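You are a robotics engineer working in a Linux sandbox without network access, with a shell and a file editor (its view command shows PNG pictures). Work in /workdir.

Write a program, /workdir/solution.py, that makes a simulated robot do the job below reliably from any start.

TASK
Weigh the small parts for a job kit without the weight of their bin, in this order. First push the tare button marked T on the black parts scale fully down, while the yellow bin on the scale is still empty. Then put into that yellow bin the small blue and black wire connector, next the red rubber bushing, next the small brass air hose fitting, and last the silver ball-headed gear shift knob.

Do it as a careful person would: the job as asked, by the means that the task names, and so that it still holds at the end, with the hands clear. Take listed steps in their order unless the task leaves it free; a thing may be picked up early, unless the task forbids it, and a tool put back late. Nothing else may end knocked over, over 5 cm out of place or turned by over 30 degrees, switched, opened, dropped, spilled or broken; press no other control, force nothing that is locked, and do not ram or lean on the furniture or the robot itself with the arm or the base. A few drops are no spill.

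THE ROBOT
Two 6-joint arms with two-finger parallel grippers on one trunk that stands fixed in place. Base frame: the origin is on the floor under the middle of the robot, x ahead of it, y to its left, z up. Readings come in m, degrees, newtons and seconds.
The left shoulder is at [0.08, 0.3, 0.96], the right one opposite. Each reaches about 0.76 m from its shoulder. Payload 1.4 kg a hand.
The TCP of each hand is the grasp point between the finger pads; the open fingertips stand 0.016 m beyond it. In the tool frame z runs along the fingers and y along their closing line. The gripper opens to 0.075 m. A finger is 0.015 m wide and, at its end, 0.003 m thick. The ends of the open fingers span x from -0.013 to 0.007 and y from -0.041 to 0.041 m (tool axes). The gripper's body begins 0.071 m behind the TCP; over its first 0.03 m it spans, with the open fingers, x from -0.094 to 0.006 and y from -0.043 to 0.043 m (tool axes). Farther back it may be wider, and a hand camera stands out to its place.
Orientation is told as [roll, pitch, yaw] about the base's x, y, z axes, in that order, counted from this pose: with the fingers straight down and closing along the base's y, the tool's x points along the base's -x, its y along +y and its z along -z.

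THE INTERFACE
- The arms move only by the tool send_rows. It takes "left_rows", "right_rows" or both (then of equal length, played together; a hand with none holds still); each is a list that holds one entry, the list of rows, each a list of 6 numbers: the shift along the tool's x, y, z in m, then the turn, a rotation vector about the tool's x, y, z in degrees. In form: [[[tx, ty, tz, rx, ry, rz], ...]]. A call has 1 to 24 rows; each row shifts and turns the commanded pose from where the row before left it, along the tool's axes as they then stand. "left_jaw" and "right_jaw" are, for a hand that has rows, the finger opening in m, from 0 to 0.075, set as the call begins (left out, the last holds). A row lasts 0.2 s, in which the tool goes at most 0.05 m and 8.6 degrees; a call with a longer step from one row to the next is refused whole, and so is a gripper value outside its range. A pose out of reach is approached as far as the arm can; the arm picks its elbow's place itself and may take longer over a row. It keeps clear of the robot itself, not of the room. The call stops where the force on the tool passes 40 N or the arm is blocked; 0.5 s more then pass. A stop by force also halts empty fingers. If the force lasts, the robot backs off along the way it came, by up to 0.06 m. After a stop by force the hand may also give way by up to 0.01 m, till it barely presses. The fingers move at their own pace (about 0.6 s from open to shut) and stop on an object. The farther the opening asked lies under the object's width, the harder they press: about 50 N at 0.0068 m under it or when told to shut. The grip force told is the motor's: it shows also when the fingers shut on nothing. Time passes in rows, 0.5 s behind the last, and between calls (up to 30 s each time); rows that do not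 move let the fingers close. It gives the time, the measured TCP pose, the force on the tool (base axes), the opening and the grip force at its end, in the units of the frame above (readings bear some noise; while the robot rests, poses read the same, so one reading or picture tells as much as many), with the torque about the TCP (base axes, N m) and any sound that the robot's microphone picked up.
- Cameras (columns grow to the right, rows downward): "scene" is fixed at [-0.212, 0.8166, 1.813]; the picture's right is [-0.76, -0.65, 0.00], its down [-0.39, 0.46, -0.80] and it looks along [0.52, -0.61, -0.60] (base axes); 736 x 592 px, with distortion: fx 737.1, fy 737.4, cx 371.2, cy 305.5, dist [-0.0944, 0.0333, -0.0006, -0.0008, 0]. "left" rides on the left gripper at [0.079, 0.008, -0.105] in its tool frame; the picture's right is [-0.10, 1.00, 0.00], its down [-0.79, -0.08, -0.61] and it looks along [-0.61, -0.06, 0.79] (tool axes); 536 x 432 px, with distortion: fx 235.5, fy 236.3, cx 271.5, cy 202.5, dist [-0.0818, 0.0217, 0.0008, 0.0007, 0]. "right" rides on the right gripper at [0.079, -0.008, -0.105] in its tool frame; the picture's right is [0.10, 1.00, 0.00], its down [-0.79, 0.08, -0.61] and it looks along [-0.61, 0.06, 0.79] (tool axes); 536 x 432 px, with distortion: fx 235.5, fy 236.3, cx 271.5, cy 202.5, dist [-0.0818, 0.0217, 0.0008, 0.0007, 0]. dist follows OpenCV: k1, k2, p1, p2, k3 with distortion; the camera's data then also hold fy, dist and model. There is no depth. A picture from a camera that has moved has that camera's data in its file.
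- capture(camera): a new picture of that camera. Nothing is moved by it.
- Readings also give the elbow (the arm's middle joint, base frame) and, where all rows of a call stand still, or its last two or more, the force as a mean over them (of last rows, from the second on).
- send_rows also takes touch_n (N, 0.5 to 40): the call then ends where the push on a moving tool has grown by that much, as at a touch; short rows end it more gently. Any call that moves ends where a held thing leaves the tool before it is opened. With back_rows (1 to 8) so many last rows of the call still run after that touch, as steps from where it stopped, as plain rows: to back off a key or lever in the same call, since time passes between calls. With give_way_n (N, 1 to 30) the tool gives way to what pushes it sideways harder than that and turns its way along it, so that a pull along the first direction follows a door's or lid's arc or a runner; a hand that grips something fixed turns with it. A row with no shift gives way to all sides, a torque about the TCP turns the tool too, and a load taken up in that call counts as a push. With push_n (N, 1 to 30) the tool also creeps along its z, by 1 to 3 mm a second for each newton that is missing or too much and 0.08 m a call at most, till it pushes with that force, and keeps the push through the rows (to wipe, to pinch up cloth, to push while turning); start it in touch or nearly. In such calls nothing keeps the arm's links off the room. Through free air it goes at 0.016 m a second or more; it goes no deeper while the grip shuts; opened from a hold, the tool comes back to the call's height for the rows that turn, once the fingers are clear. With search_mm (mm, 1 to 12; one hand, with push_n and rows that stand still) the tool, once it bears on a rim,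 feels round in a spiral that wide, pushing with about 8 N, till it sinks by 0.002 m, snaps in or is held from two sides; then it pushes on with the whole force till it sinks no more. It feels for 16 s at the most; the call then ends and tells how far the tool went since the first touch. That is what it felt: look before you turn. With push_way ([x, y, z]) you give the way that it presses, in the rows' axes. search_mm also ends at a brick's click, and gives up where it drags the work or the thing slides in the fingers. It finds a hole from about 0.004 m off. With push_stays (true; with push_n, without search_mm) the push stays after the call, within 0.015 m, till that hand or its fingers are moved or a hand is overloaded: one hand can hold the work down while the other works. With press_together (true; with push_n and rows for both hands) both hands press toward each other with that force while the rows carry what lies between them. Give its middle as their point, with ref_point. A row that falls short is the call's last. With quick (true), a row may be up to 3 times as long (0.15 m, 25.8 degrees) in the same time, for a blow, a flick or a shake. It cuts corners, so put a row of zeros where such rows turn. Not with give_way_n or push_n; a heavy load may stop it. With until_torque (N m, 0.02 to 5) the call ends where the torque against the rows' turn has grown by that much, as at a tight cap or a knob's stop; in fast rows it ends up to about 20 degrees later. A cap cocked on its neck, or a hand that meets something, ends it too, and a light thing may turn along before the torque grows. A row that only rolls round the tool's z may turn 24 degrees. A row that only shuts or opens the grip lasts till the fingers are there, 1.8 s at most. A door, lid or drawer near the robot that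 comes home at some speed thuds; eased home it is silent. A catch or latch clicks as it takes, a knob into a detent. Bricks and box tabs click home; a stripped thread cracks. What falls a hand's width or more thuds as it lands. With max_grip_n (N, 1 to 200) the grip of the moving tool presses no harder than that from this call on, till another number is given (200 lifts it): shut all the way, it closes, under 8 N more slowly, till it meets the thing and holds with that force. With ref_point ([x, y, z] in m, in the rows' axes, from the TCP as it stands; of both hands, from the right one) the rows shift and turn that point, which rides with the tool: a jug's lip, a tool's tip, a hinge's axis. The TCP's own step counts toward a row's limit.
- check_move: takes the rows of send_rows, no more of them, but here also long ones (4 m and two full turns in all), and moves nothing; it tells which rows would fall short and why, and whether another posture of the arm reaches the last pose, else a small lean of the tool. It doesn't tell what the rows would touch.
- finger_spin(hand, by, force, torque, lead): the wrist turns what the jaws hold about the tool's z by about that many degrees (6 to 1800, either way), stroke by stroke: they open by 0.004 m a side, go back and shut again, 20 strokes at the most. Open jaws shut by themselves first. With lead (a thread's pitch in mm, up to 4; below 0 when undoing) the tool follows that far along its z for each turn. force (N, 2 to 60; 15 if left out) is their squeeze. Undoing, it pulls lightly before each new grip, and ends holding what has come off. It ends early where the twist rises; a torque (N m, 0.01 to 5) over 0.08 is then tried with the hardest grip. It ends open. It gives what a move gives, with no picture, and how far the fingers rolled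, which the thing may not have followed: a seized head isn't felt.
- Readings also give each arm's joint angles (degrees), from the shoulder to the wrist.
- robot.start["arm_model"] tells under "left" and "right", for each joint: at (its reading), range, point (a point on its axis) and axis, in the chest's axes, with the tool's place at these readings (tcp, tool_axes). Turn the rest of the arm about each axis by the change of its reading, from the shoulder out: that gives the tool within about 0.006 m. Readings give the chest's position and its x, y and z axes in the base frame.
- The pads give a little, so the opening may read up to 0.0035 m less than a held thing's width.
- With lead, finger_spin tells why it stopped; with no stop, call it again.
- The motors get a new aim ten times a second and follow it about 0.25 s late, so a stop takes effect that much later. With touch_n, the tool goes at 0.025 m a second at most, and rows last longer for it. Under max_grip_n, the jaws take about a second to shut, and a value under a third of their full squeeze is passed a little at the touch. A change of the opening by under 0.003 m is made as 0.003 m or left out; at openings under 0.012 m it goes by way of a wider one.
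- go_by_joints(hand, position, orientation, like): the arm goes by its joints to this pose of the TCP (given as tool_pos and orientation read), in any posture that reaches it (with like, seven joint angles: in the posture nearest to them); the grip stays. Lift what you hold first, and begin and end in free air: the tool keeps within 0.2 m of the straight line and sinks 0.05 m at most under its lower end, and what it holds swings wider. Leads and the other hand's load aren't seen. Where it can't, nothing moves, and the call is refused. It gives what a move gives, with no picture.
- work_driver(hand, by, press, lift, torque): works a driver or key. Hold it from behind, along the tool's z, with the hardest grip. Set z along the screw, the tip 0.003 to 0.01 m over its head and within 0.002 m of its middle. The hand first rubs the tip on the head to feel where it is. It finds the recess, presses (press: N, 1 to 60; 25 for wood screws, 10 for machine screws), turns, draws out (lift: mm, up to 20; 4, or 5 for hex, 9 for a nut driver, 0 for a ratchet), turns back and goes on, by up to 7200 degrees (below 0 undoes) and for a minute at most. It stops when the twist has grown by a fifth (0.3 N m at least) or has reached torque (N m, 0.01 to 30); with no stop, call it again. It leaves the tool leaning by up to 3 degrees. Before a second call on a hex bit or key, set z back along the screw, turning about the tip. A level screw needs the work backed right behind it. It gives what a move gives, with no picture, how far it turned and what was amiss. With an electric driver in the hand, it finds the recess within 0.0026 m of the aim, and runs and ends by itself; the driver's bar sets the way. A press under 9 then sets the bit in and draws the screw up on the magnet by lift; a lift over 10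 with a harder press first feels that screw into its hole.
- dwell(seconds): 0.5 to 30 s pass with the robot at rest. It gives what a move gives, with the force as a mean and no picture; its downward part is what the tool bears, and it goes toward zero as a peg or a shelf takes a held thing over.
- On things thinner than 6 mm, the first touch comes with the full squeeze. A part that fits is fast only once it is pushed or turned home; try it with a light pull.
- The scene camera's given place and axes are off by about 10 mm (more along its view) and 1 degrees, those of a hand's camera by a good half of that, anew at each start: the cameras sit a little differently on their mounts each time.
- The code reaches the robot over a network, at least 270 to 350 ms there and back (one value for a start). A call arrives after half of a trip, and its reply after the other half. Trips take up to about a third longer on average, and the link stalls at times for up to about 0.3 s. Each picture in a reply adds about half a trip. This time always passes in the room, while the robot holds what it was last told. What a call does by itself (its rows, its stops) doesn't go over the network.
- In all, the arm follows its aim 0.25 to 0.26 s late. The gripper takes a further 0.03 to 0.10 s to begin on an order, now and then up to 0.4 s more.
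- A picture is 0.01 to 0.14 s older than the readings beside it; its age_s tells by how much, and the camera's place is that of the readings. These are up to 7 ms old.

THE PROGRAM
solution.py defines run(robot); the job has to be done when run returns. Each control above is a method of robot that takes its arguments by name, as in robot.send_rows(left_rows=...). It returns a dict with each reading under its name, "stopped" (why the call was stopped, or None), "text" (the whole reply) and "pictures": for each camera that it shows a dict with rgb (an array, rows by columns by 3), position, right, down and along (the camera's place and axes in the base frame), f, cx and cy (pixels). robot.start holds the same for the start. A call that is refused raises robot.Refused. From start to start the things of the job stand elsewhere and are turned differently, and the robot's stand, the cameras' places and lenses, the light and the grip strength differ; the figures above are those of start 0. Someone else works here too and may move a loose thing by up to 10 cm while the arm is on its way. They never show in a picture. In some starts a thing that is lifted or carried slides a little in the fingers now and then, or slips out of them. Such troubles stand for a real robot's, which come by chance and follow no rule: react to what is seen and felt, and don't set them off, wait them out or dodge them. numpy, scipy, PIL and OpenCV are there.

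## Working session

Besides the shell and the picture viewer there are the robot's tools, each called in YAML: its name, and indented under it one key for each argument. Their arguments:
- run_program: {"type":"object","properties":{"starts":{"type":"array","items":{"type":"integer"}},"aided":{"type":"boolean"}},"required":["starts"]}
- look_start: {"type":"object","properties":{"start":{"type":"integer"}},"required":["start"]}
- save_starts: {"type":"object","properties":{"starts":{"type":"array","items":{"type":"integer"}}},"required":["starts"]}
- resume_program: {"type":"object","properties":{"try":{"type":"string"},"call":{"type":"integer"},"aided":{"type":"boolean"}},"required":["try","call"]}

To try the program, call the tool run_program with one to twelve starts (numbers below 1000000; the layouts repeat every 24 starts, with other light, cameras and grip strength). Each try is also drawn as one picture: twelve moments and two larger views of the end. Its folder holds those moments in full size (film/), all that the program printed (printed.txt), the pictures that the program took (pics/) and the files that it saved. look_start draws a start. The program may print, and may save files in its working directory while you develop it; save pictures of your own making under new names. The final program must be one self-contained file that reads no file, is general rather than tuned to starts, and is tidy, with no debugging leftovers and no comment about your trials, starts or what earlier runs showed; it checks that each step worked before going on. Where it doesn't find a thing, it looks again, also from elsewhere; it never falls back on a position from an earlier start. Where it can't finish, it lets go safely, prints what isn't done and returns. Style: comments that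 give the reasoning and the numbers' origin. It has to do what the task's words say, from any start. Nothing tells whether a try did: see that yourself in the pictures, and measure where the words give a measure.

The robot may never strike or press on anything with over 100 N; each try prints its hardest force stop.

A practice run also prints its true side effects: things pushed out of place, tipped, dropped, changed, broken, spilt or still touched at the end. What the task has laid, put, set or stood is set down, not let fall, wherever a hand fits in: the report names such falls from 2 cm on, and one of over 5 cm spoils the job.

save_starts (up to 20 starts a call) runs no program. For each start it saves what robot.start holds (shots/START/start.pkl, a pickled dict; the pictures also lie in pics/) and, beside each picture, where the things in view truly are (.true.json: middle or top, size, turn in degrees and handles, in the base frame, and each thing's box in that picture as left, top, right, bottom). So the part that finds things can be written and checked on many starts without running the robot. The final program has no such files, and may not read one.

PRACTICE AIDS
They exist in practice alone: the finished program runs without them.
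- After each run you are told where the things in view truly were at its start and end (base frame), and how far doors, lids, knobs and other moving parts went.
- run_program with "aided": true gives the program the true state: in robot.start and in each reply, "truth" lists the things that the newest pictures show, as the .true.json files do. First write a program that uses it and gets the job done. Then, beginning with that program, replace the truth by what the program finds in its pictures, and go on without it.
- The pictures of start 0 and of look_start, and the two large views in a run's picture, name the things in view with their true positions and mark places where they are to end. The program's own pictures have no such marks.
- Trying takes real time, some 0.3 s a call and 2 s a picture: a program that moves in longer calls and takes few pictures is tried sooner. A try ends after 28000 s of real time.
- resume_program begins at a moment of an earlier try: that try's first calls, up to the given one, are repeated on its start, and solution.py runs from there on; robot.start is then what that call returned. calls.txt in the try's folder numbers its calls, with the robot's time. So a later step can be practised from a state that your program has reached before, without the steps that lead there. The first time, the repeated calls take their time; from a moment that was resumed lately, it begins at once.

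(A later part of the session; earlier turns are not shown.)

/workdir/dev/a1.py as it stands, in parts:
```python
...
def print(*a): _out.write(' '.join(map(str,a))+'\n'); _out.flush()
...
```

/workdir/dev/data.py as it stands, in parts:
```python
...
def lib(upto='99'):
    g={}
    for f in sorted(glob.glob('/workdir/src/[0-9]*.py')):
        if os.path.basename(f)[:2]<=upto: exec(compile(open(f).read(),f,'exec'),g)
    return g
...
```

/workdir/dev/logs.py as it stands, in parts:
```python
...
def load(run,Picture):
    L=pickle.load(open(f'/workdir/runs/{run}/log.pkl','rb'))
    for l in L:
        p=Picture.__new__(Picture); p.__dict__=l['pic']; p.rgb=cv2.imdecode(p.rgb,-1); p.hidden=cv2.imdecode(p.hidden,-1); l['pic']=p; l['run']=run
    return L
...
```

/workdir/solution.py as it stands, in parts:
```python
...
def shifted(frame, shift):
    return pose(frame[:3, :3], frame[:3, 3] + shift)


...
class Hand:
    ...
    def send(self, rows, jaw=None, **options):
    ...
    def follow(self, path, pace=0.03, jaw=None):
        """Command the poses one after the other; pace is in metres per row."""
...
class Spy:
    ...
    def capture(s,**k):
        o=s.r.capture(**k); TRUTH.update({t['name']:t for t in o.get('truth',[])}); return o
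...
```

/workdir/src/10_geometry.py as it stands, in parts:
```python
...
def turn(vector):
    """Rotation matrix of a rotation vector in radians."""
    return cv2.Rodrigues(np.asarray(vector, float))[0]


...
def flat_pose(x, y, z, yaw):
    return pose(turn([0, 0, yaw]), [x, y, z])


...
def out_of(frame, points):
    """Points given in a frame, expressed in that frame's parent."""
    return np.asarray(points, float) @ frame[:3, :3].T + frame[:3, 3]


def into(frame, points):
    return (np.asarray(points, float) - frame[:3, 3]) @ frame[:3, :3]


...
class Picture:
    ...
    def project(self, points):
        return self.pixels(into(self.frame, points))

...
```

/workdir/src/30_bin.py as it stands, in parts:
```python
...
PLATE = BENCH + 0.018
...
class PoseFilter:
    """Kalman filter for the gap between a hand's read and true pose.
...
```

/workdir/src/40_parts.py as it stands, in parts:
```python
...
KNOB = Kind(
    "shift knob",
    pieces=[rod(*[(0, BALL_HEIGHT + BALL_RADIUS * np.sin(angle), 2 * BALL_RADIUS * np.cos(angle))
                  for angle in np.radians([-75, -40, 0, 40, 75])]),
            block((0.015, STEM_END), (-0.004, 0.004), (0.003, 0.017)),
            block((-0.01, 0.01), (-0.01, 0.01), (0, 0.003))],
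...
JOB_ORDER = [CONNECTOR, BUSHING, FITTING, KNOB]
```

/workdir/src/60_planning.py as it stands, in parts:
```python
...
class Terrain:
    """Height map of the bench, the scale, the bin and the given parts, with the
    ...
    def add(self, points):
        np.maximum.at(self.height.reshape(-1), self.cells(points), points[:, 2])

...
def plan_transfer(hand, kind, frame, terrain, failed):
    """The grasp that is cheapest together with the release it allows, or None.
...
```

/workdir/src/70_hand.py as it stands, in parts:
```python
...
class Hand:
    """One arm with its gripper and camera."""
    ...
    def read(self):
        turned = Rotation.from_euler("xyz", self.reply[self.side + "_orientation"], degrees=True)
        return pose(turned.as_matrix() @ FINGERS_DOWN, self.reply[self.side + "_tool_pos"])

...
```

```bash
cd /workdir; for s in 503333 912256 360651; do echo "=== $s"; sed -n '/LOCATE shift/,$p' runs/025_start$s/out.txt | grep -v "look\|match\|panel" | uniq | cut -c1-150; done
```

```text
=== 503333
LOCATE shift knob clock 218.2
  seek shift knob [54, 140, -1] yaw 39 tilt 0 pic 23 truth [53, 141, -1] yaw 43 tilt 0
  located [55, 140, -1] yaw 41 tilt 0 truth [53, 141, -1] yaw 43 tilt 0
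  plan price 8.7 w32 open44 left h-24 t56 r16 room22 cpu 2
   aim 0.80 [1, 0, 3]
   aim 0.63 [2, 4, -2]
   lower 0 err [0, 0, 1] [0, 0, 0] lag [0, 1, -6]
  gripped 0.033 28.3
  set down left h-34 t58 r-35 room18 [-5, 49, 39] yaw 57 tilt 42 fall 21
   !! 245 stopped in row 3 (left hand): the held thing left the tool; the commanded pose is now the measured one []
  CARRY FAILED the part has slipped out at [35, 154, 60] yaw 42 tilt 4
   change 0.10
  seek shift knob [89, 130, -1] yaw 108 tilt 0 pic 27 truth [89, 129, -3] yaw 104 tilt 76
LOCATE shift knob clock 264.8
  seek shift knob [93, 127, -1] yaw 89 tilt 0 pic 28 truth [89, 129, -3] yaw 104 tilt 76
  located [88, 128, -1] yaw 104 tilt 0 truth [89, 129, -3] yaw 104 tilt 76
  plan None cpu 0
LOCATE shift knob clock 277.4
  seek shift knob [97, 86, -2] yaw -90 tilt 80 pic 29 truth [89, 129, -3] yaw 104 tilt 76
  located [93, 127, -1] yaw 91 tilt 0 truth [89, 129, -3] yaw 104 tilt 76
  plan None cpu 0
LOCATE shift knob clock 282.1
  seek shift knob [98, 85, -2] yaw -91 tilt 80 pic 30 truth [89, 129, -3] yaw 104 tilt 76
  located [98, 85, -2] yaw -91 tilt 80 truth [89, 129, -3] yaw 104 tilt 76
  plan None cpu 0
LOCATE shift knob clock 285.8
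  seek shift knob [187, 163, -1] yaw -57 tilt 0 pic 32 truth [89, 129, -3] yaw 104 tilt 76
  seek shift knob [182, 173, -1] yaw -80 tilt 0 pic 41 truth [89, 129, -3] yaw 104 tilt 76
  located [188, 173, -2] yaw -70 tilt 80 truth [89, 129, -3] yaw 104 tilt 76
  plan None cpu 0
LOCATE shift knob clock 356.2
  seek shift knob [176, 248, -1] yaw -94 tilt 0 pic 49 truth [89, 129, -3] yaw 104 tilt 76
  seek shift knob [174, 224, -2] yaw -79 tilt 80 pic 57 truth [89, 129, -3] yaw 104 tilt 76
  seek shift knob [182, 244, -1] yaw -100 tilt 0 pic 65 truth [89, 129, -3] yaw 104 tilt 76
  located [182, 244, -1] yaw -100 tilt 0 truth [89, 129, -3] yaw 104 tilt 76
  plan None cpu 0
LOCATE shift knob clock 513.6
  seek shift knob [173, 225, -2] yaw -77 tilt 80 pic 73 truth [89, 129, -3] yaw 104 tilt 76
  seek shift knob [183, 243, -1] yaw -100 tilt 0 pic 81 truth [89, 129, -3] yaw 104 tilt 76
  seek shift knob [185, 95, -1] yaw -128 tilt 0 pic 84 truth [89, 129, -3] yaw 104 tilt 76
  located [185, 95, -1] yaw -128 tilt 0 truth [89, 129, -3] yaw 104 tilt 76
  plan None cpu 0
END 652.7 bin [0.648, -0.06, 0.985] 180.0
=== 912256
LOCATE shift knob clock 229.0
  seek shift knob [47, 156, -1] yaw -76 tilt 0 pic 25 truth [49, 156, -1] yaw -79 tilt 0
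  located [50, 154, -1] yaw -76 tilt 0 truth [49, 156, -1] yaw -79 tilt 0
  plan price 18.1 w32 open44 left h-20 t57 r23 room12 cpu 2
  plan None cpu 0
   aim 0.74 [0, -1, 2]
   aim 0.59 [2, 3, -2]
   lower 0 err [-1, 1, 1] [0, 0, 0] lag [2, 2, -4]
  gripped 0.033 26.6
  set down left h-53 t67 r41 room7 [12, 41, 48] yaw -116 tilt 18 fall 30
   !! 256 stopped in row 4 (left hand): the held thing left the tool; the commanded pose is now the measured one []
  CARRY FAILED the part has slipped out at [35, 162, 72] yaw -77 tilt 5
   change 0.06
  seek shift knob [37, 185, -1] yaw -82 tilt 0 pic 29 truth [40, 185, -3] yaw -74 tilt 76
LOCATE shift knob clock 268.8
  seek shift knob [37, 184, -1] yaw -85 tilt 0 pic 30 truth [40, 185, -3] yaw -74 tilt 76
  located [37, 185, -1] yaw -82 tilt 0 truth [40, 185, -3] yaw -74 tilt 76
  plan price 9.3 w32 open56 left h0 t52 r-18 room8 cpu 2
  plan None cpu 0
   aim 0.50 [0, 0, 1]
   aim 0.35 [0, 0, 0]
  GRIP FAILED the part is no longer where it was seen
LOCATE shift knob clock 289.9
  seek shift knob [37, 184, -1] yaw -82 tilt 0 pic 33 truth [40, 185, -3] yaw -74 tilt 76
  located [36, 185, -1] yaw -82 tilt 0 truth [40, 185, -3] yaw -74 tilt 76
  plan price 11.4 w32 open56 left h1 t52 r-18 room5 cpu 2
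  plan None cpu 0
   aim 0.56 [2, 0, 4]
   aim 0.08 [-1, 4, -1]
  GRIP FAILED the part is no longer where it was seen
LOCATE shift knob clock 315.4
  seek shift knob [37, 186, -1] yaw -86 tilt 0 pic 36 truth [40, 185, -3] yaw -74 tilt 76
  located [36, 184, -1] yaw -82 tilt 0 truth [40, 185, -3] yaw -74 tilt 76
  plan price 13.5 w32 open56 left h-17 t55 r15 room18 cpu 2
  plan None cpu 0
   aim 0.70 [1, 1, 1]
   aim 0.58 [1, 2, -1]
   lower 0 err [-1, 0, -3] [0, 0, 0] lag [-1, 3, -8]
  gripped 0.0348 30.4
  set down left h-61 t69 r42 room9 [2, 40, 48] yaw -136 tilt 27 fall 30
   !! 343 stopped in row 3 (left hand): the held thing left the tool; the commanded pose is now the measured one []
  CARRY FAILED the part has slipped out at [39, 188, 7] yaw -82 tilt 1
   change 0.06
  seek shift knob [55, 178, -1] yaw -114 tilt 0 pic 40 truth [55, 179, -7] yaw -112 tilt 155
LOCATE shift knob clock 355.3
  seek shift knob [55, 178, -1] yaw -115 tilt 0 pic 41 truth [55, 179, -7] yaw -112 tilt 155
  located [55, 178, -1] yaw -113 tilt 0 truth [55, 179, -7] yaw -112 tilt 155
  plan None cpu 0
LOCATE shift knob clock 358.5
  seek shift knob [55, 178, -1] yaw -114 tilt 0 pic 42 truth [55, 179, -7] yaw -112 tilt 155
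  located [55, 178, -1] yaw -114 tilt 0 truth [55, 179, -7] yaw -112 tilt 155
  plan None cpu 0
LOCATE shift knob clock 362.2
  seek shift knob [176, 248, -1] yaw 80 tilt 0 pic 50 truth [55, 179, -7] yaw -112 tilt 155
  seek shift knob [181, 240, -2] yaw -118 tilt 80 pic 60 truth [55, 179, -7] yaw -112 tilt 155
  seek shift knob [173, 100, -1] yaw -96 tilt 0 pic 61 truth [55, 179, -7] yaw -112 tilt 155
  located [173, 100, -1] yaw -96 tilt 0 truth [55, 179, -7] yaw -112 tilt 155
  plan None cpu 0
END 494.4 bin [0.648, -0.06, 0.985] 180.0
=== 360651
LOCATE shift knob clock 303.8
  seek shift knob [63, 163, -1] yaw 7 tilt 0 pic 32 truth [63, 162, -1] yaw 7 tilt 0
  located [64, 163, -1] yaw 8 tilt 0 truth [63, 162, -1] yaw 7 tilt 0
  plan price 15.1 w32 open56 left h-13 t58 r22 room5 cpu 2
  plan None cpu 0
   aim 0.72 [2, 2, 3]
   aim 0.52 [1, 3, -2]
   lower 0 err [1, 0, 0] [0, 0, 0] lag [1, 2, -6]
  gripped 0.0327 27.0
  set down left h-19 t65 r-43 room22 [9, 58, 49] yaw 22 tilt 57 fall 31
   lower 0.0 err [0, 1, 1] [0, 0, 0] lag [3, -4, 5]
   change 2.11
  seek shift knob [4, 44, 20] yaw 27 tilt 0 pic 36 truth [3, 45, 22] yaw 30 tilt 14
END 358.8 bin [0.65, -0.11, 0.985] -179.0
```

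```bash
cd /workdir; grep -h -c . /dev/null; for f in runs/01[0-6]_*/out.txt runs/02[2-5]_*/out.txt; do if grep -q "slipped" $f; then echo "== $f"; grep -B12 "slipped" $f | grep "plan price\|gripped\|slipped\|aim\|located" | cut -c1-110; fi; done; cat dev/data.py | head -30; sed -n 1,30p dev/logs.py
```

```text
0
== runs/014_start89/out.txt
  plan price 8.5 w32 open44 left h-12 t52 r0 room39 cpu 4
   aim 0.86 [1, 0, 2]
   aim 0.62 [-1, -3, -1]
  gripped 0.0318 26.9
  CARRY FAILED the part has slipped out at [43, 142, 133] yaw 113 tilt 13
== runs/023_start394116/out.txt
  located [34, 128, -1] yaw -168 tilt 0 truth [34, 129, -1] yaw -166 tilt 0
  plan price 5.7 w32 open44 left h-5 t54 r-5 room31 cpu 4
   aim 0.74 [1, 2, 1]
   aim 0.40 [0, 0, 2]
  gripped 0.0328 30.9
  CARRY FAILED the part has slipped out at [10, 86, 119] yaw -167 tilt 11
== runs/025_start503333/out.txt
  located [55, 140, -1] yaw 41 tilt 0 truth [53, 141, -1] yaw 43 tilt 0
  plan price 8.7 w32 open44 left h-24 t56 r16 room22 cpu 2
   aim 0.80 [1, 0, 3]
   aim 0.63 [2, 4, -2]
  gripped 0.033 28.3
  CARRY FAILED the part has slipped out at [35, 154, 60] yaw 42 tilt 4
== runs/025_start912256/out.txt
  located [50, 154, -1] yaw -76 tilt 0 truth [49, 156, -1] yaw -79 tilt 0
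  plan price 18.1 w32 open44 left h-20 t57 r23 room12 cpu 2
   aim 0.74 [0, -1, 2]
   aim 0.59 [2, 3, -2]
  gripped 0.033 26.6
  CARRY FAILED the part has slipped out at [35, 162, 72] yaw -77 tilt 5
  located [36, 184, -1] yaw -82 tilt 0 truth [40, 185, -3] yaw -74 tilt 76
  plan price 13.5 w32 open56 left h-17 t55 r15 room18 cpu 2
   aim 0.70 [1, 1, 1]
   aim 0.58 [1, 2, -1]
  gripped 0.0348 30.4
  CARRY FAILED the part has slipped out at [39, 188, 7] yaw -82 tilt 1
import numpy as np
import pickle,glob,sys,os
def lib(upto='99'):
    g={}
    for f in sorted(glob.glob('/workdir/src/[0-9]*.py')):
        if os.path.basename(f)[:2]<=upto: exec(compile(open(f).read(),f,'exec'),g)
    return g
def survey(path):
    L=pickle.load(open(path,'rb')); V={'left':[],'right':[]}; last={}
    for l in L:
        if l[0]=='move': last[l[1]]=l[3]
        if l[0]=='cap' and l[1]!='scene': V[l[1]].append((l[3]['pictures'][l[1]],last[l[1]]))
    return L[0][3],V
def views(Picture,path='/workdir/dev/views.pkl'):
    V=pickle.load(open(path,'rb'))
    for v in V:
        p=Picture.__new__(Picture); p.__dict__=v['pic']; v['pic']=p
    return V
def dedupe(c):
    return np.array([p for i,p in enumerate(c) if not any(np.linalg.norm(p-q)<0.015 for q in c[i+1:])])
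from data import *
import cv2,numpy as np
def load(run,Picture):
    L=pickle.load(open(f'/workdir/runs/{run}/log.pkl','rb'))
    for l in L:
        p=Picture.__new__(Picture); p.__dict__=l['pic']; p.rgb=cv2.imdecode(p.rgb,-1); p.hidden=cv2.imdecode(p.hidden,-1); l['pic']=p; l['run']=run
    return L
if __name__=='__main__':
    from mont import mont
    L=load(sys.argv[1],lib('10')['Picture']); ims=[]
    for k in eval(sys.argv[2]):
        im=np.ascontiguousarray(L[k]['pic'].rgb[::-1,::-1,::-1][130:]); cv2.putText(im,'%d %s'%(k,L[k]['tag']),(5,20),0,0.6,(0,255,0),2); ims.append(im)
    mont(ims,int(sys.argv[3]) if len(sys.argv)>3 else 3,'/workdir/pics/a.png',float(sys.argv[4]) if len(sys.argv)>4 else 1)
```

```bash
cd /workdir/dev; ls; cat p4.py 2>/dev/null | head -40; ls ../shots | head -30
```

```text
Tw6.pkl
a1.py
b1.py
b2.py
b3.py
b4.py
cam.py
corpus.py
data.py
disp.py
e1.py
e2.py
e3.py
e4.py
ed.py
f1.py
f2.py
f3.py
f4.py
f5.py
g1.py
g10.py
g11.py
g2.py
g3.py
g4.py
g5.py
g6.py
g7.py
g8.py
g9.py
h1.py
h2.py
h3.py
h4.py
k1.py
kin.py
logs.py
mont.py
p1.py
p2.py
p3.py
p4.py
sfm.py
sfm6.pkl
spy.py
sum.sh
t1.py
t2.py
t3.py
t4.py
t5.py
t6.py
t7.py
t8.py
t9.py
v.sh
views.pkl
views.py
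ws.py
from data import *; globals().update(lib('70'))
from logs import load
L=load('016_start88',Picture); q=[q for q in pickle.load(open('../runs/016_start88/plans.pkl','rb')) if q['kind']=='air fitting'][0]
src=''.join(open(f).read() for f in sorted(__import__('glob').glob('../src/[0-7]*.py')))
st=pickle.load(open('../shots/0/start.pkl','rb'))
src+=f'''
def run(robot):
    from numpy import array
    np.set_printoptions(precision=1,suppress=True,linewidth=200)
    class R:
        start=dict(robot.start,arm_model={st['arm_model']!r},pictures=robot.capture(camera='left')['pictures']); Refused=robot.Refused; send_rows=robot.send_rows; capture=robot.capture
    R.start.setdefault('chest position',[0,0,.96])
    h=Hand(R,'left'); B={q['bin']!r}; h.mount={L[21]['mount']!r}; h.filter=PoseFilter(h.chain,B); h.filter.state={L[21]['state']!r}
    T=Terrain(B,[],{q['clear']!r}); h.terrain=T
    def tell(tag,cap=True):
        b=[t['centre'] for t in robot.capture(camera='left')['truth'] if t['name']=='parts bin'] if cap else ''
        print(tag,'t%.1f'%h.reply['clock'],'dz%.0f'%(1000*(h.read-h.command)[2,3]),h.chain.angles(h.command)[1:4],(h.chain.angles(h.read)-h.chain.angles(h.command))[1:4],'F',h.reply['left_ft_force'],'clear',round(-1000*T.sunk(h.outline(h.read),.002)),b)
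    tell('start'); home=h.command
    paths=[]; old=h.follow
    h.follow=lambda path,pace=0.03,jaw=None: paths.append(path)
    h.travel({L[22]['read']!r},T,jaw=FULLY_OPEN); h.follow=old; path=paths[-1]
    h.set_jaws(FULLY_OPEN); tell('open')
    def back(z):
        h.follow([h.chain.lifted(h.command,.04)],.01); h.follow([h.chain.lifted(home,z+.04)],.006); h.follow([h.chain.lifted(home,z)],.004); h.send([[0.]*6]*2)
    for n in (2,3,4,5,6,8):
        back(.08); h.follow([h.chain.lifted(p,.08) for p in path[:n]]); tell('air n%d'%n,False)
    back(0); h.follow(path[:10],.003); tell('half speed')
    for z in (.03,.02,.01,0):
        back(z); h.follow([h.chain.lifted(p,z) for p in path[:10]]); tell('z%.2f'%z)
'''
open('../solution.py','w').write(src)
0
1
10
11
12
13
14
15
16
17
18
19
2
3
4
5
6
7
8
9
```

```bash
cd /workdir/dev; cat > q1.py <<'E'
# seat of the ball for every logged knob grasp
from data import *; globals().update(lib('70'))
import re,types
st=pickle.load(open('../shots/0/start.pkl','rb'))
def hand(q):
    h=Hand(types.SimpleNamespace(start=st),q['side']); h.mount=q['mount']; h.filter=PoseFilter(h.chain,q['bin']); h.filter.state=q['state']; return h
K={k.name:k for k in JOB_ORDER}
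def terrain(q): return Terrain(q['bin'],[(K[n],f) for n,f in q['parts']],q['clear'],[])
def plans(pats,kind='shift knob'):
    for pat in pats:
        for d in sorted(glob.glob('../runs/'+pat)):
            if not os.path.exists(d+'/plans.pkl'): continue
            for q in pickle.load(open(d+'/plans.pkl','rb')) or []:
                if q['kind']==kind: q['run']=d[8:]; yield q
if __name__=='__main__':
    seen=set()
    for q in plans(sys.argv[1:]):
        if q['run'] in seen or q['side']!='left': continue
        seen.add(q['run']); b=into(q['bin'],out_of(q['frame'],KNOB.pivot))
        if b[0]<0.0: continue
        g=plan_transfer(hand(q),KNOB,q['frame'],terrain(q),[])
        print(q['run'],'binx %.3f'%q['bin'][0,3],(b*1000).round(),g and ('%.1f'%g.price,(into(g.tool,out_of(q['frame'],KNOB.pivot))*1000).round(1)),'SLIP' if 'slipped' in open('../runs/'+q['run']+'/out.txt').read() else '',flush=True)
E
python q1.py '01[456]_*' '02[2-5]_*'
```

```text
014_start113 binx 0.599 [ 71. 124.   0.] ('7.7', array([ 2.2,  0. , 11.5])) 
014_start51 binx 0.647 [ 43. 159.   0.] ('13.9', array([ 3.3,  0.5, 12.1])) 
014_start53 binx 0.649 [ 41. 126.   0.] ('8.5', array([ 1.3, -0.2, 10.9])) 
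014_start60 binx 0.605 [ 53. 133.   0.] ('6.5', array([ 1.7, -0.1, 11.2])) 
014_start89 binx 0.600 [ 71. 124.   0.] ('8.5', array([ 1.7, -0. , 11.3])) SLIP
015_start55 binx 0.601 [ 12. 141.   0.] ('6.4', array([-1.2, -0.1,  6.5])) 
016_start66 binx 0.550 [ 41. 119.   0.] ('7.2', array([ 1.9, -0. , 11.4])) 
016_start88 binx 0.618 [ 93. 160.   0.] ('9.1', array([ 0.7,  0.2, 10.5])) 
022_start75 binx 0.649 [ 42. 158.   0.] ('11.9', array([ 0.9, -0.4, 10.6])) 
022_start77 binx 0.647 [ 39. 127.   0.] ('8.4', array([ 1.1, -0.3, 10.7])) 
022_start88 binx 0.652 [ 50. 174.   0.] ('10.9', array([ 1.6,  0.5, 11.1])) 
023_start394116 binx 0.603 [ 54. 132.   0.] ('5.8', array([-1.1,  0.1,  6.7])) SLIP
023_start48007 binx 0.600 [ 11. 142.   0.] ('7.2', array([ 1.4, -0.3, 11.5])) 
023_start587177 binx 0.600 [ 70. 124.   0.] ('8.0', array([ 2.7,  0. , 11.8])) 
023_start740178 binx 0.551 [ 41. 119.   0.] ('7.4', array([ 2.8, -0. , 11.9])) 
024_start394116 binx 0.603 [ 54. 132.   0.] ('8.7', array([ 0.8, -0. , 10.6])) 
025_start175242 binx 0.550 [ 42. 120.   0.] ('7.1', array([ 2.7, -0. , 12. ])) 
025_start360651 binx 0.646 [ 44. 160.   0.] ('15.2', array([ 0.5, -0.2, 10.3])) 
025_start503333 binx 0.648 [ 40. 126.   0.] ('8.7', array([ 2.2, -0.7, 11.5])) SLIP
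025_start691025 binx 0.598 [ 70. 123.   0.] ('6.7', array([ 2.8,  0. , 11.9])) 
025_start90679 binx 0.601 [ 12. 142.   0.] ('7.3', array([ 0., -0., 10.])) 
025_start912256 binx 0.653 [ 46. 174.   0.] ('18.1', array([ 0.9, -0.4, 10.6])) SLIP
```

```bash
cd /workdir; grep -n "" runs/025_start503333/calls.txt | awk -F: '$1>128 && $1<146' | cut -c1-170; grep "look" runs/025_start503333/out.txt | sed -n 23,29p;  grep "look" runs/025_start912256/out.txt | sed -n 26,41p; cd dev; python - <<'E'
from data import *; globals().update(lib('50'))
from logs import load
ims=[]
for run,ks in (('025_start503333',(24,25)),('025_start912256',(26,27,37,38))):
    L=load(run,Picture)
    for k in ks:
        l=L[k]; p=l['pic']; t=l['truth']['shift knob']; b=l['truth']['parts bin']
        TB=flat_pose(*b['centre'][:2],PLATE,np.radians(b['yaw']-180)); c=out_of(l['bin'],into(TB,t['centre']))
        ball=c+turn([0,0,np.radians(t['yaw'])])@[-0.02,0,0.001]
        im=cv2.resize(p.rgb,None,fx=3,fy=3,interpolation=cv2.INTER_CUBIC); u=(p.project(ball[None])[0]+.5)*3-.5
        cv2.circle(im,u.astype(int).tolist(),3,(0,255,0),-1)
        x,y=u.astype(int); im=np.pad(im,((300,300),(300,300),(0,0)))[y+300-170:y+300+200,x+300-230:x+300+230]
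        ims.append(np.ascontiguousarray((255*(im[::-1,::-1,::-1]/255.)**.7).astype(np.uint8)))
cv2.imwrite('../pics/a.png',np.vstack([np.hstack(ims[0::2]),np.hstack(ims[1::2])]))
E
```

```text
129:129 308.9 s send_rows
130:130 314.1 s send_rows
131:131 316.9 s send_rows
132:132 317.2 s capture
133:133 321.0 s send_rows
134:134 321.3 s capture
135:135 325.2 s send_rows
136:136 325.5 s capture
137:137 329.2 s send_rows
138:138 329.6 s capture
139:139 336.2 s send_rows
140:140 336.5 s capture
141:141 343.0 s send_rows
142:142 348.7 s send_rows
143:143 349.0 s capture
144:144 352.3 s send_rows
145:145 352.7 s capture
   look 22 left look_from fitting 
   look 23 left look_from knob 
   look 24 left grip knob 
   look 25 left grip knob nobin
   look 26 left look_from knob 
   look 27 left look_from knob 
   look 28 left look_from knob 
   look 25 left look_from knob 
   look 26 left grip knob nobin
   look 27 left grip knob 
   look 28 left look_from knob 
   look 29 left look_from knob 
   look 30 left look_from knob 
   look 31 left grip knob 
   look 32 left grip knob 
   look 33 left look_from knob 
   look 34 left grip knob 
   look 35 left grip knob 
   look 36 left look_from knob 
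   look 37 left grip knob 
   look 38 left grip knob 
   look 39 left look_from knob 
   look 40 left look_from knob 
```

View /workdir/pics/a.png

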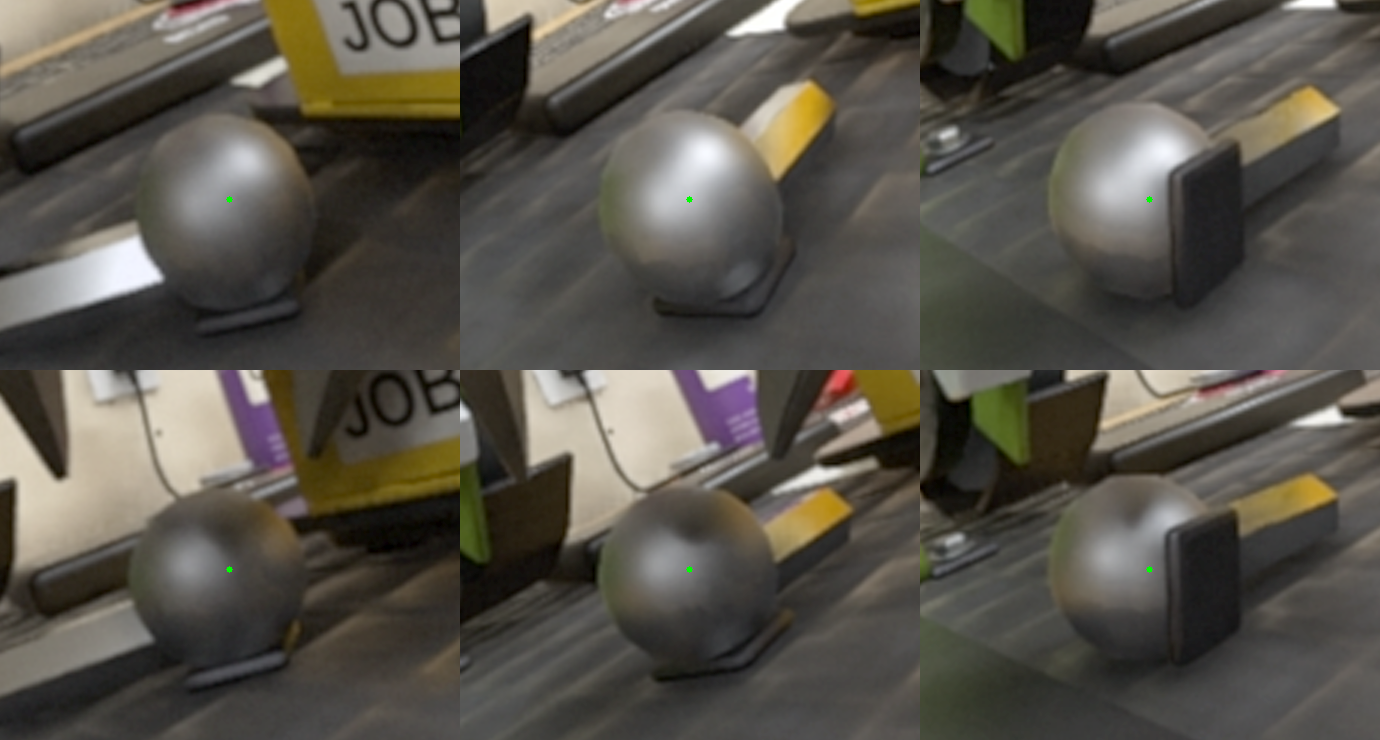

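```bash
cd /workdir; awk '$2>222 && $2<250' runs/025_start503333/calls.txt; echo; awk '$2>240 && $2<260' runs/025_start912256/calls.txt; cat > dev/p5.py <<'E'
# probe: after a knob grip, rise in steps and tell where the ball is in the tool frame
from data import *; globals().update(lib('70'))
from logs import load
run,k=sys.argv[1],int(sys.argv[2]); L=load(run,Picture); l=L[k]
src=''.join(open(f).read() for f in sorted(glob.glob('../src/[0-7]*.py')))
st=pickle.load(open('../shots/0/start.pkl','rb'))
src+=f'''
def run(robot):
    from numpy import array
    np.set_printoptions(precision=1,suppress=True,linewidth=200)
    class R:
        start=dict(robot.start,arm_model={st['arm_model']!r},pictures=robot.capture(camera='left')['pictures']); Refused=robot.Refused; send_rows=robot.send_rows; capture=robot.capture
    R.start.setdefault('chest position',[0,0,.96])
    h=Hand(R,'left'); B={l['bin']!r}; h.mount={l['mount']!r}; h.filter=PoseFilter(h.chain,B); h.filter.state={l['state']!r}
    b={l['truth']['parts bin']!r}; TB=flat_pose(*b['centre'][:2],PLATE,np.radians(b['yaw']-180))
    def tell(tag):
        t=[t for t in robot.capture(camera='left')['truth'] if t['name']=='shift knob']
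        if t: t=t[0]; c=out_of(B,into(TB,t['centre'])); ball=c+turn([0,0,np.radians(t['yaw'])])@[-0.02,0,0.001]; print(tag,'t%.1f'%h.reply['clock'],'w',h.opening,'F',h.reply['left_finger_force'],'ball',1000*into(h.true,ball),'z',t['centre'][2],'yaw',t['yaw'],'tilt',t['tilt'])
    tell('start')
    for n in range(5):
        try: h.follow([shifted(h.command,[-.002,0,.006])],.015); h.send([[0.]*6]*10)
        except Interrupted as e: print(e)
        tell('up')
'''
open('../solution.py','w').write(src)
E
cd dev; python p5.py 025_start503333 25
```

```text
97 222.1 s capture
98 230.2 s send_rows
99 231.6 s send_rows
100 231.9 s capture
101 233.8 s send_rows
102 234.0 s capture
103 235.5 s send_rows
104 236.6 s send_rows
105 238.2 s send_rows
106 242.6 s send_rows
107 244.7 s send_rows
108 245.7 s send_rows
109 247.3 s send_rows

102 241.0 s send_rows
103 242.1 s send_rows
104 242.4 s capture
105 244.3 s send_rows
106 244.7 s capture
107 246.4 s send_rows
108 247.6 s send_rows
109 249.5 s send_rows
110 253.7 s send_rows
111 256.1 s send_rows
112 257.4 s send_rows
113 259.1 s send_rows
```

resume_program:
  try: "025_start503333"
  call: 105
  aided: true

```text
start 503333: the program ran to its end; ended at 261 s after 17 calls; force stops 0; side effects: shift knob is still touched; picture: runs/026_start503333/film.png
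truly, at the start (base frame, m): parts scale tare button middle [0.544, -0.115, 0.949], slid to -0.0 (shut 0.0, open 0.002); wire connector middle [0.541, -0.208, 0.947], turned -35.0 degrees; parts bin middle [0.648, -0.06, 0.986], turned 180.0 degrees; sway bar bushing middle [0.646, -0.275, 0.943], turned 42.0 degrees; air fitting middle [0.587, 0.184, 0.949], turned -125.0 degrees; shift knob middle [0.701, 0.081, 0.947], turned 43.0 degrees; wheel cleaner bottle middle [0.627, 0.413, 1.042], turned -120.0 degrees; parts scale middle [0.63, -0.06, 0.939], turned -90.0 degrees; onboard air compressor middle [0.72, -0.412, 0.984], turned -170.0 degrees; race number card middle [0.703, -0.092, 0.93], its own corners [[0.589, -0.144, 0.931], [0.785, -0.186, 0.93], [0.816, -0.04, 0.93], [0.621, 0.003, 0.93]], 100% lying open; shop vacuum switch middle [0.632, -0.075, 0.677], turned to -0.0 degrees (shut 0.0, open 50.0); sunglasses middle [0.795, -0.26, 0.95], turned -180.0 degrees; bench grinder switch middle [0.809, 0.215, 0.961], turned to -0.0 degrees (shut 0.0, open 50.0); vacuum floor nozzle middle [0.744, 0.118, 0.673], turned -90.0 degrees
truly, at the end (base frame, m): parts scale tare button middle [0.544, -0.115, 0.949], slid to -0.0 (shut 0.0, open 0.002); wire connector middle [0.652, -0.088, 0.968], turned -50.0 degrees; parts bin middle [0.648, -0.06, 0.985], turned 180.0 degrees; sway bar bushing middle [0.667, -0.043, 0.964], turned 80.0 degrees; shift knob middle [0.694, 0.089, 0.948], turned 44.0 degrees; parts scale middle [0.63, -0.06, 0.939], turned -90.0 degrees; race number card middle [0.703, -0.092, 0.93], its own corners [[0.589, -0.144, 0.931], [0.785, -0.186, 0.93], [0.816, -0.04, 0.93], [0.621, 0.003, 0.93]], 100% lying open; bench grinder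 switch middle [0.809, 0.215, 0.961], turned to -0.0 degrees (shut 0.0, open 50.0); code reader middle [0.854, -0.026, 0.94], turned -100.0 degrees; bench grinder stone middle [0.895, 0.08, 1.045], turned to 0.0 degrees (shut 0.0, open 360.0); shop vacuum switch middle [0.632, -0.075, 0.677], turned to -0.0 degrees (shut 0.0, open 50.0); onboard air compressor middle [0.72, -0.412, 0.984], turned -170.0 degrees; microfiber rag middle [0.933, -0.065, 1.134], its own corners [[0.979, -0.057, 1.086], [0.885, -0.06, 1.089], [0.89, -0.068, 1.077], [0.984, -0.066, 1.08]], 15% lying open; sunglasses middle [0.795, -0.26, 0.95], turned -180.0 degrees; bench grinder wire wheel middle [0.895, 0.35, 1.045], turned to 0.0 degrees (shut 0.0, open 360.0); antenna puck middle [1.0, -0.18, 0.939], turned -180.0 degrees
truly, parts that move: parts scale tare button slides from 0 (shut) to 2 (open) mm: -0 at the start, -0 to 2 on the way, -0 at the end; shop vacuum switch turns from 0 (shut) to 50 (open) degrees: -0 at the start, -0 to -0 on the way, -0 at the end; bench grinder switch turns from 0 (shut) to 50 (open) degrees: -0 at the start, -0 to -0 on the way, -0 at the end; bench grinder stone turns from 0 (shut) to 360 (open) degrees: 0 at the start, 0 to 0 on the way, 0 at the end; bench grinder wire wheel turns from 0 (shut) to 360 (open) degrees: 0 at the start, 0 to 0 on the way, 0 at the end
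start t238.2 w 0.033 F 28.0 ball [ 4.7 -1.7  9.8] z 0.947 yaw 43.0 tilt 1
up t243.2 w 0.033 F 28.7 ball [ 5.3 -1.1 10.5] z 0.947 yaw 43.0 tilt 1
up t247.5 w 0.033 F 28.0 ball [ 5.6 -1.2 10.4] z 0.947 yaw 43.0 tilt 1
up t251.8 w 0.033 F 28.4 ball [ 6.5 -0.6 10.5] z 0.947 yaw 43.0 tilt 2
up t256.1 w 0.033 F 28.1 ball [ 7.2 -0.6 10.8] z 0.947 yaw 44.0 tilt 3
up t260.6 w 0.033 F 28.3 ball [ 6.6 -0.1 10.9] z 0.948 yaw 44.0 tilt 4
```

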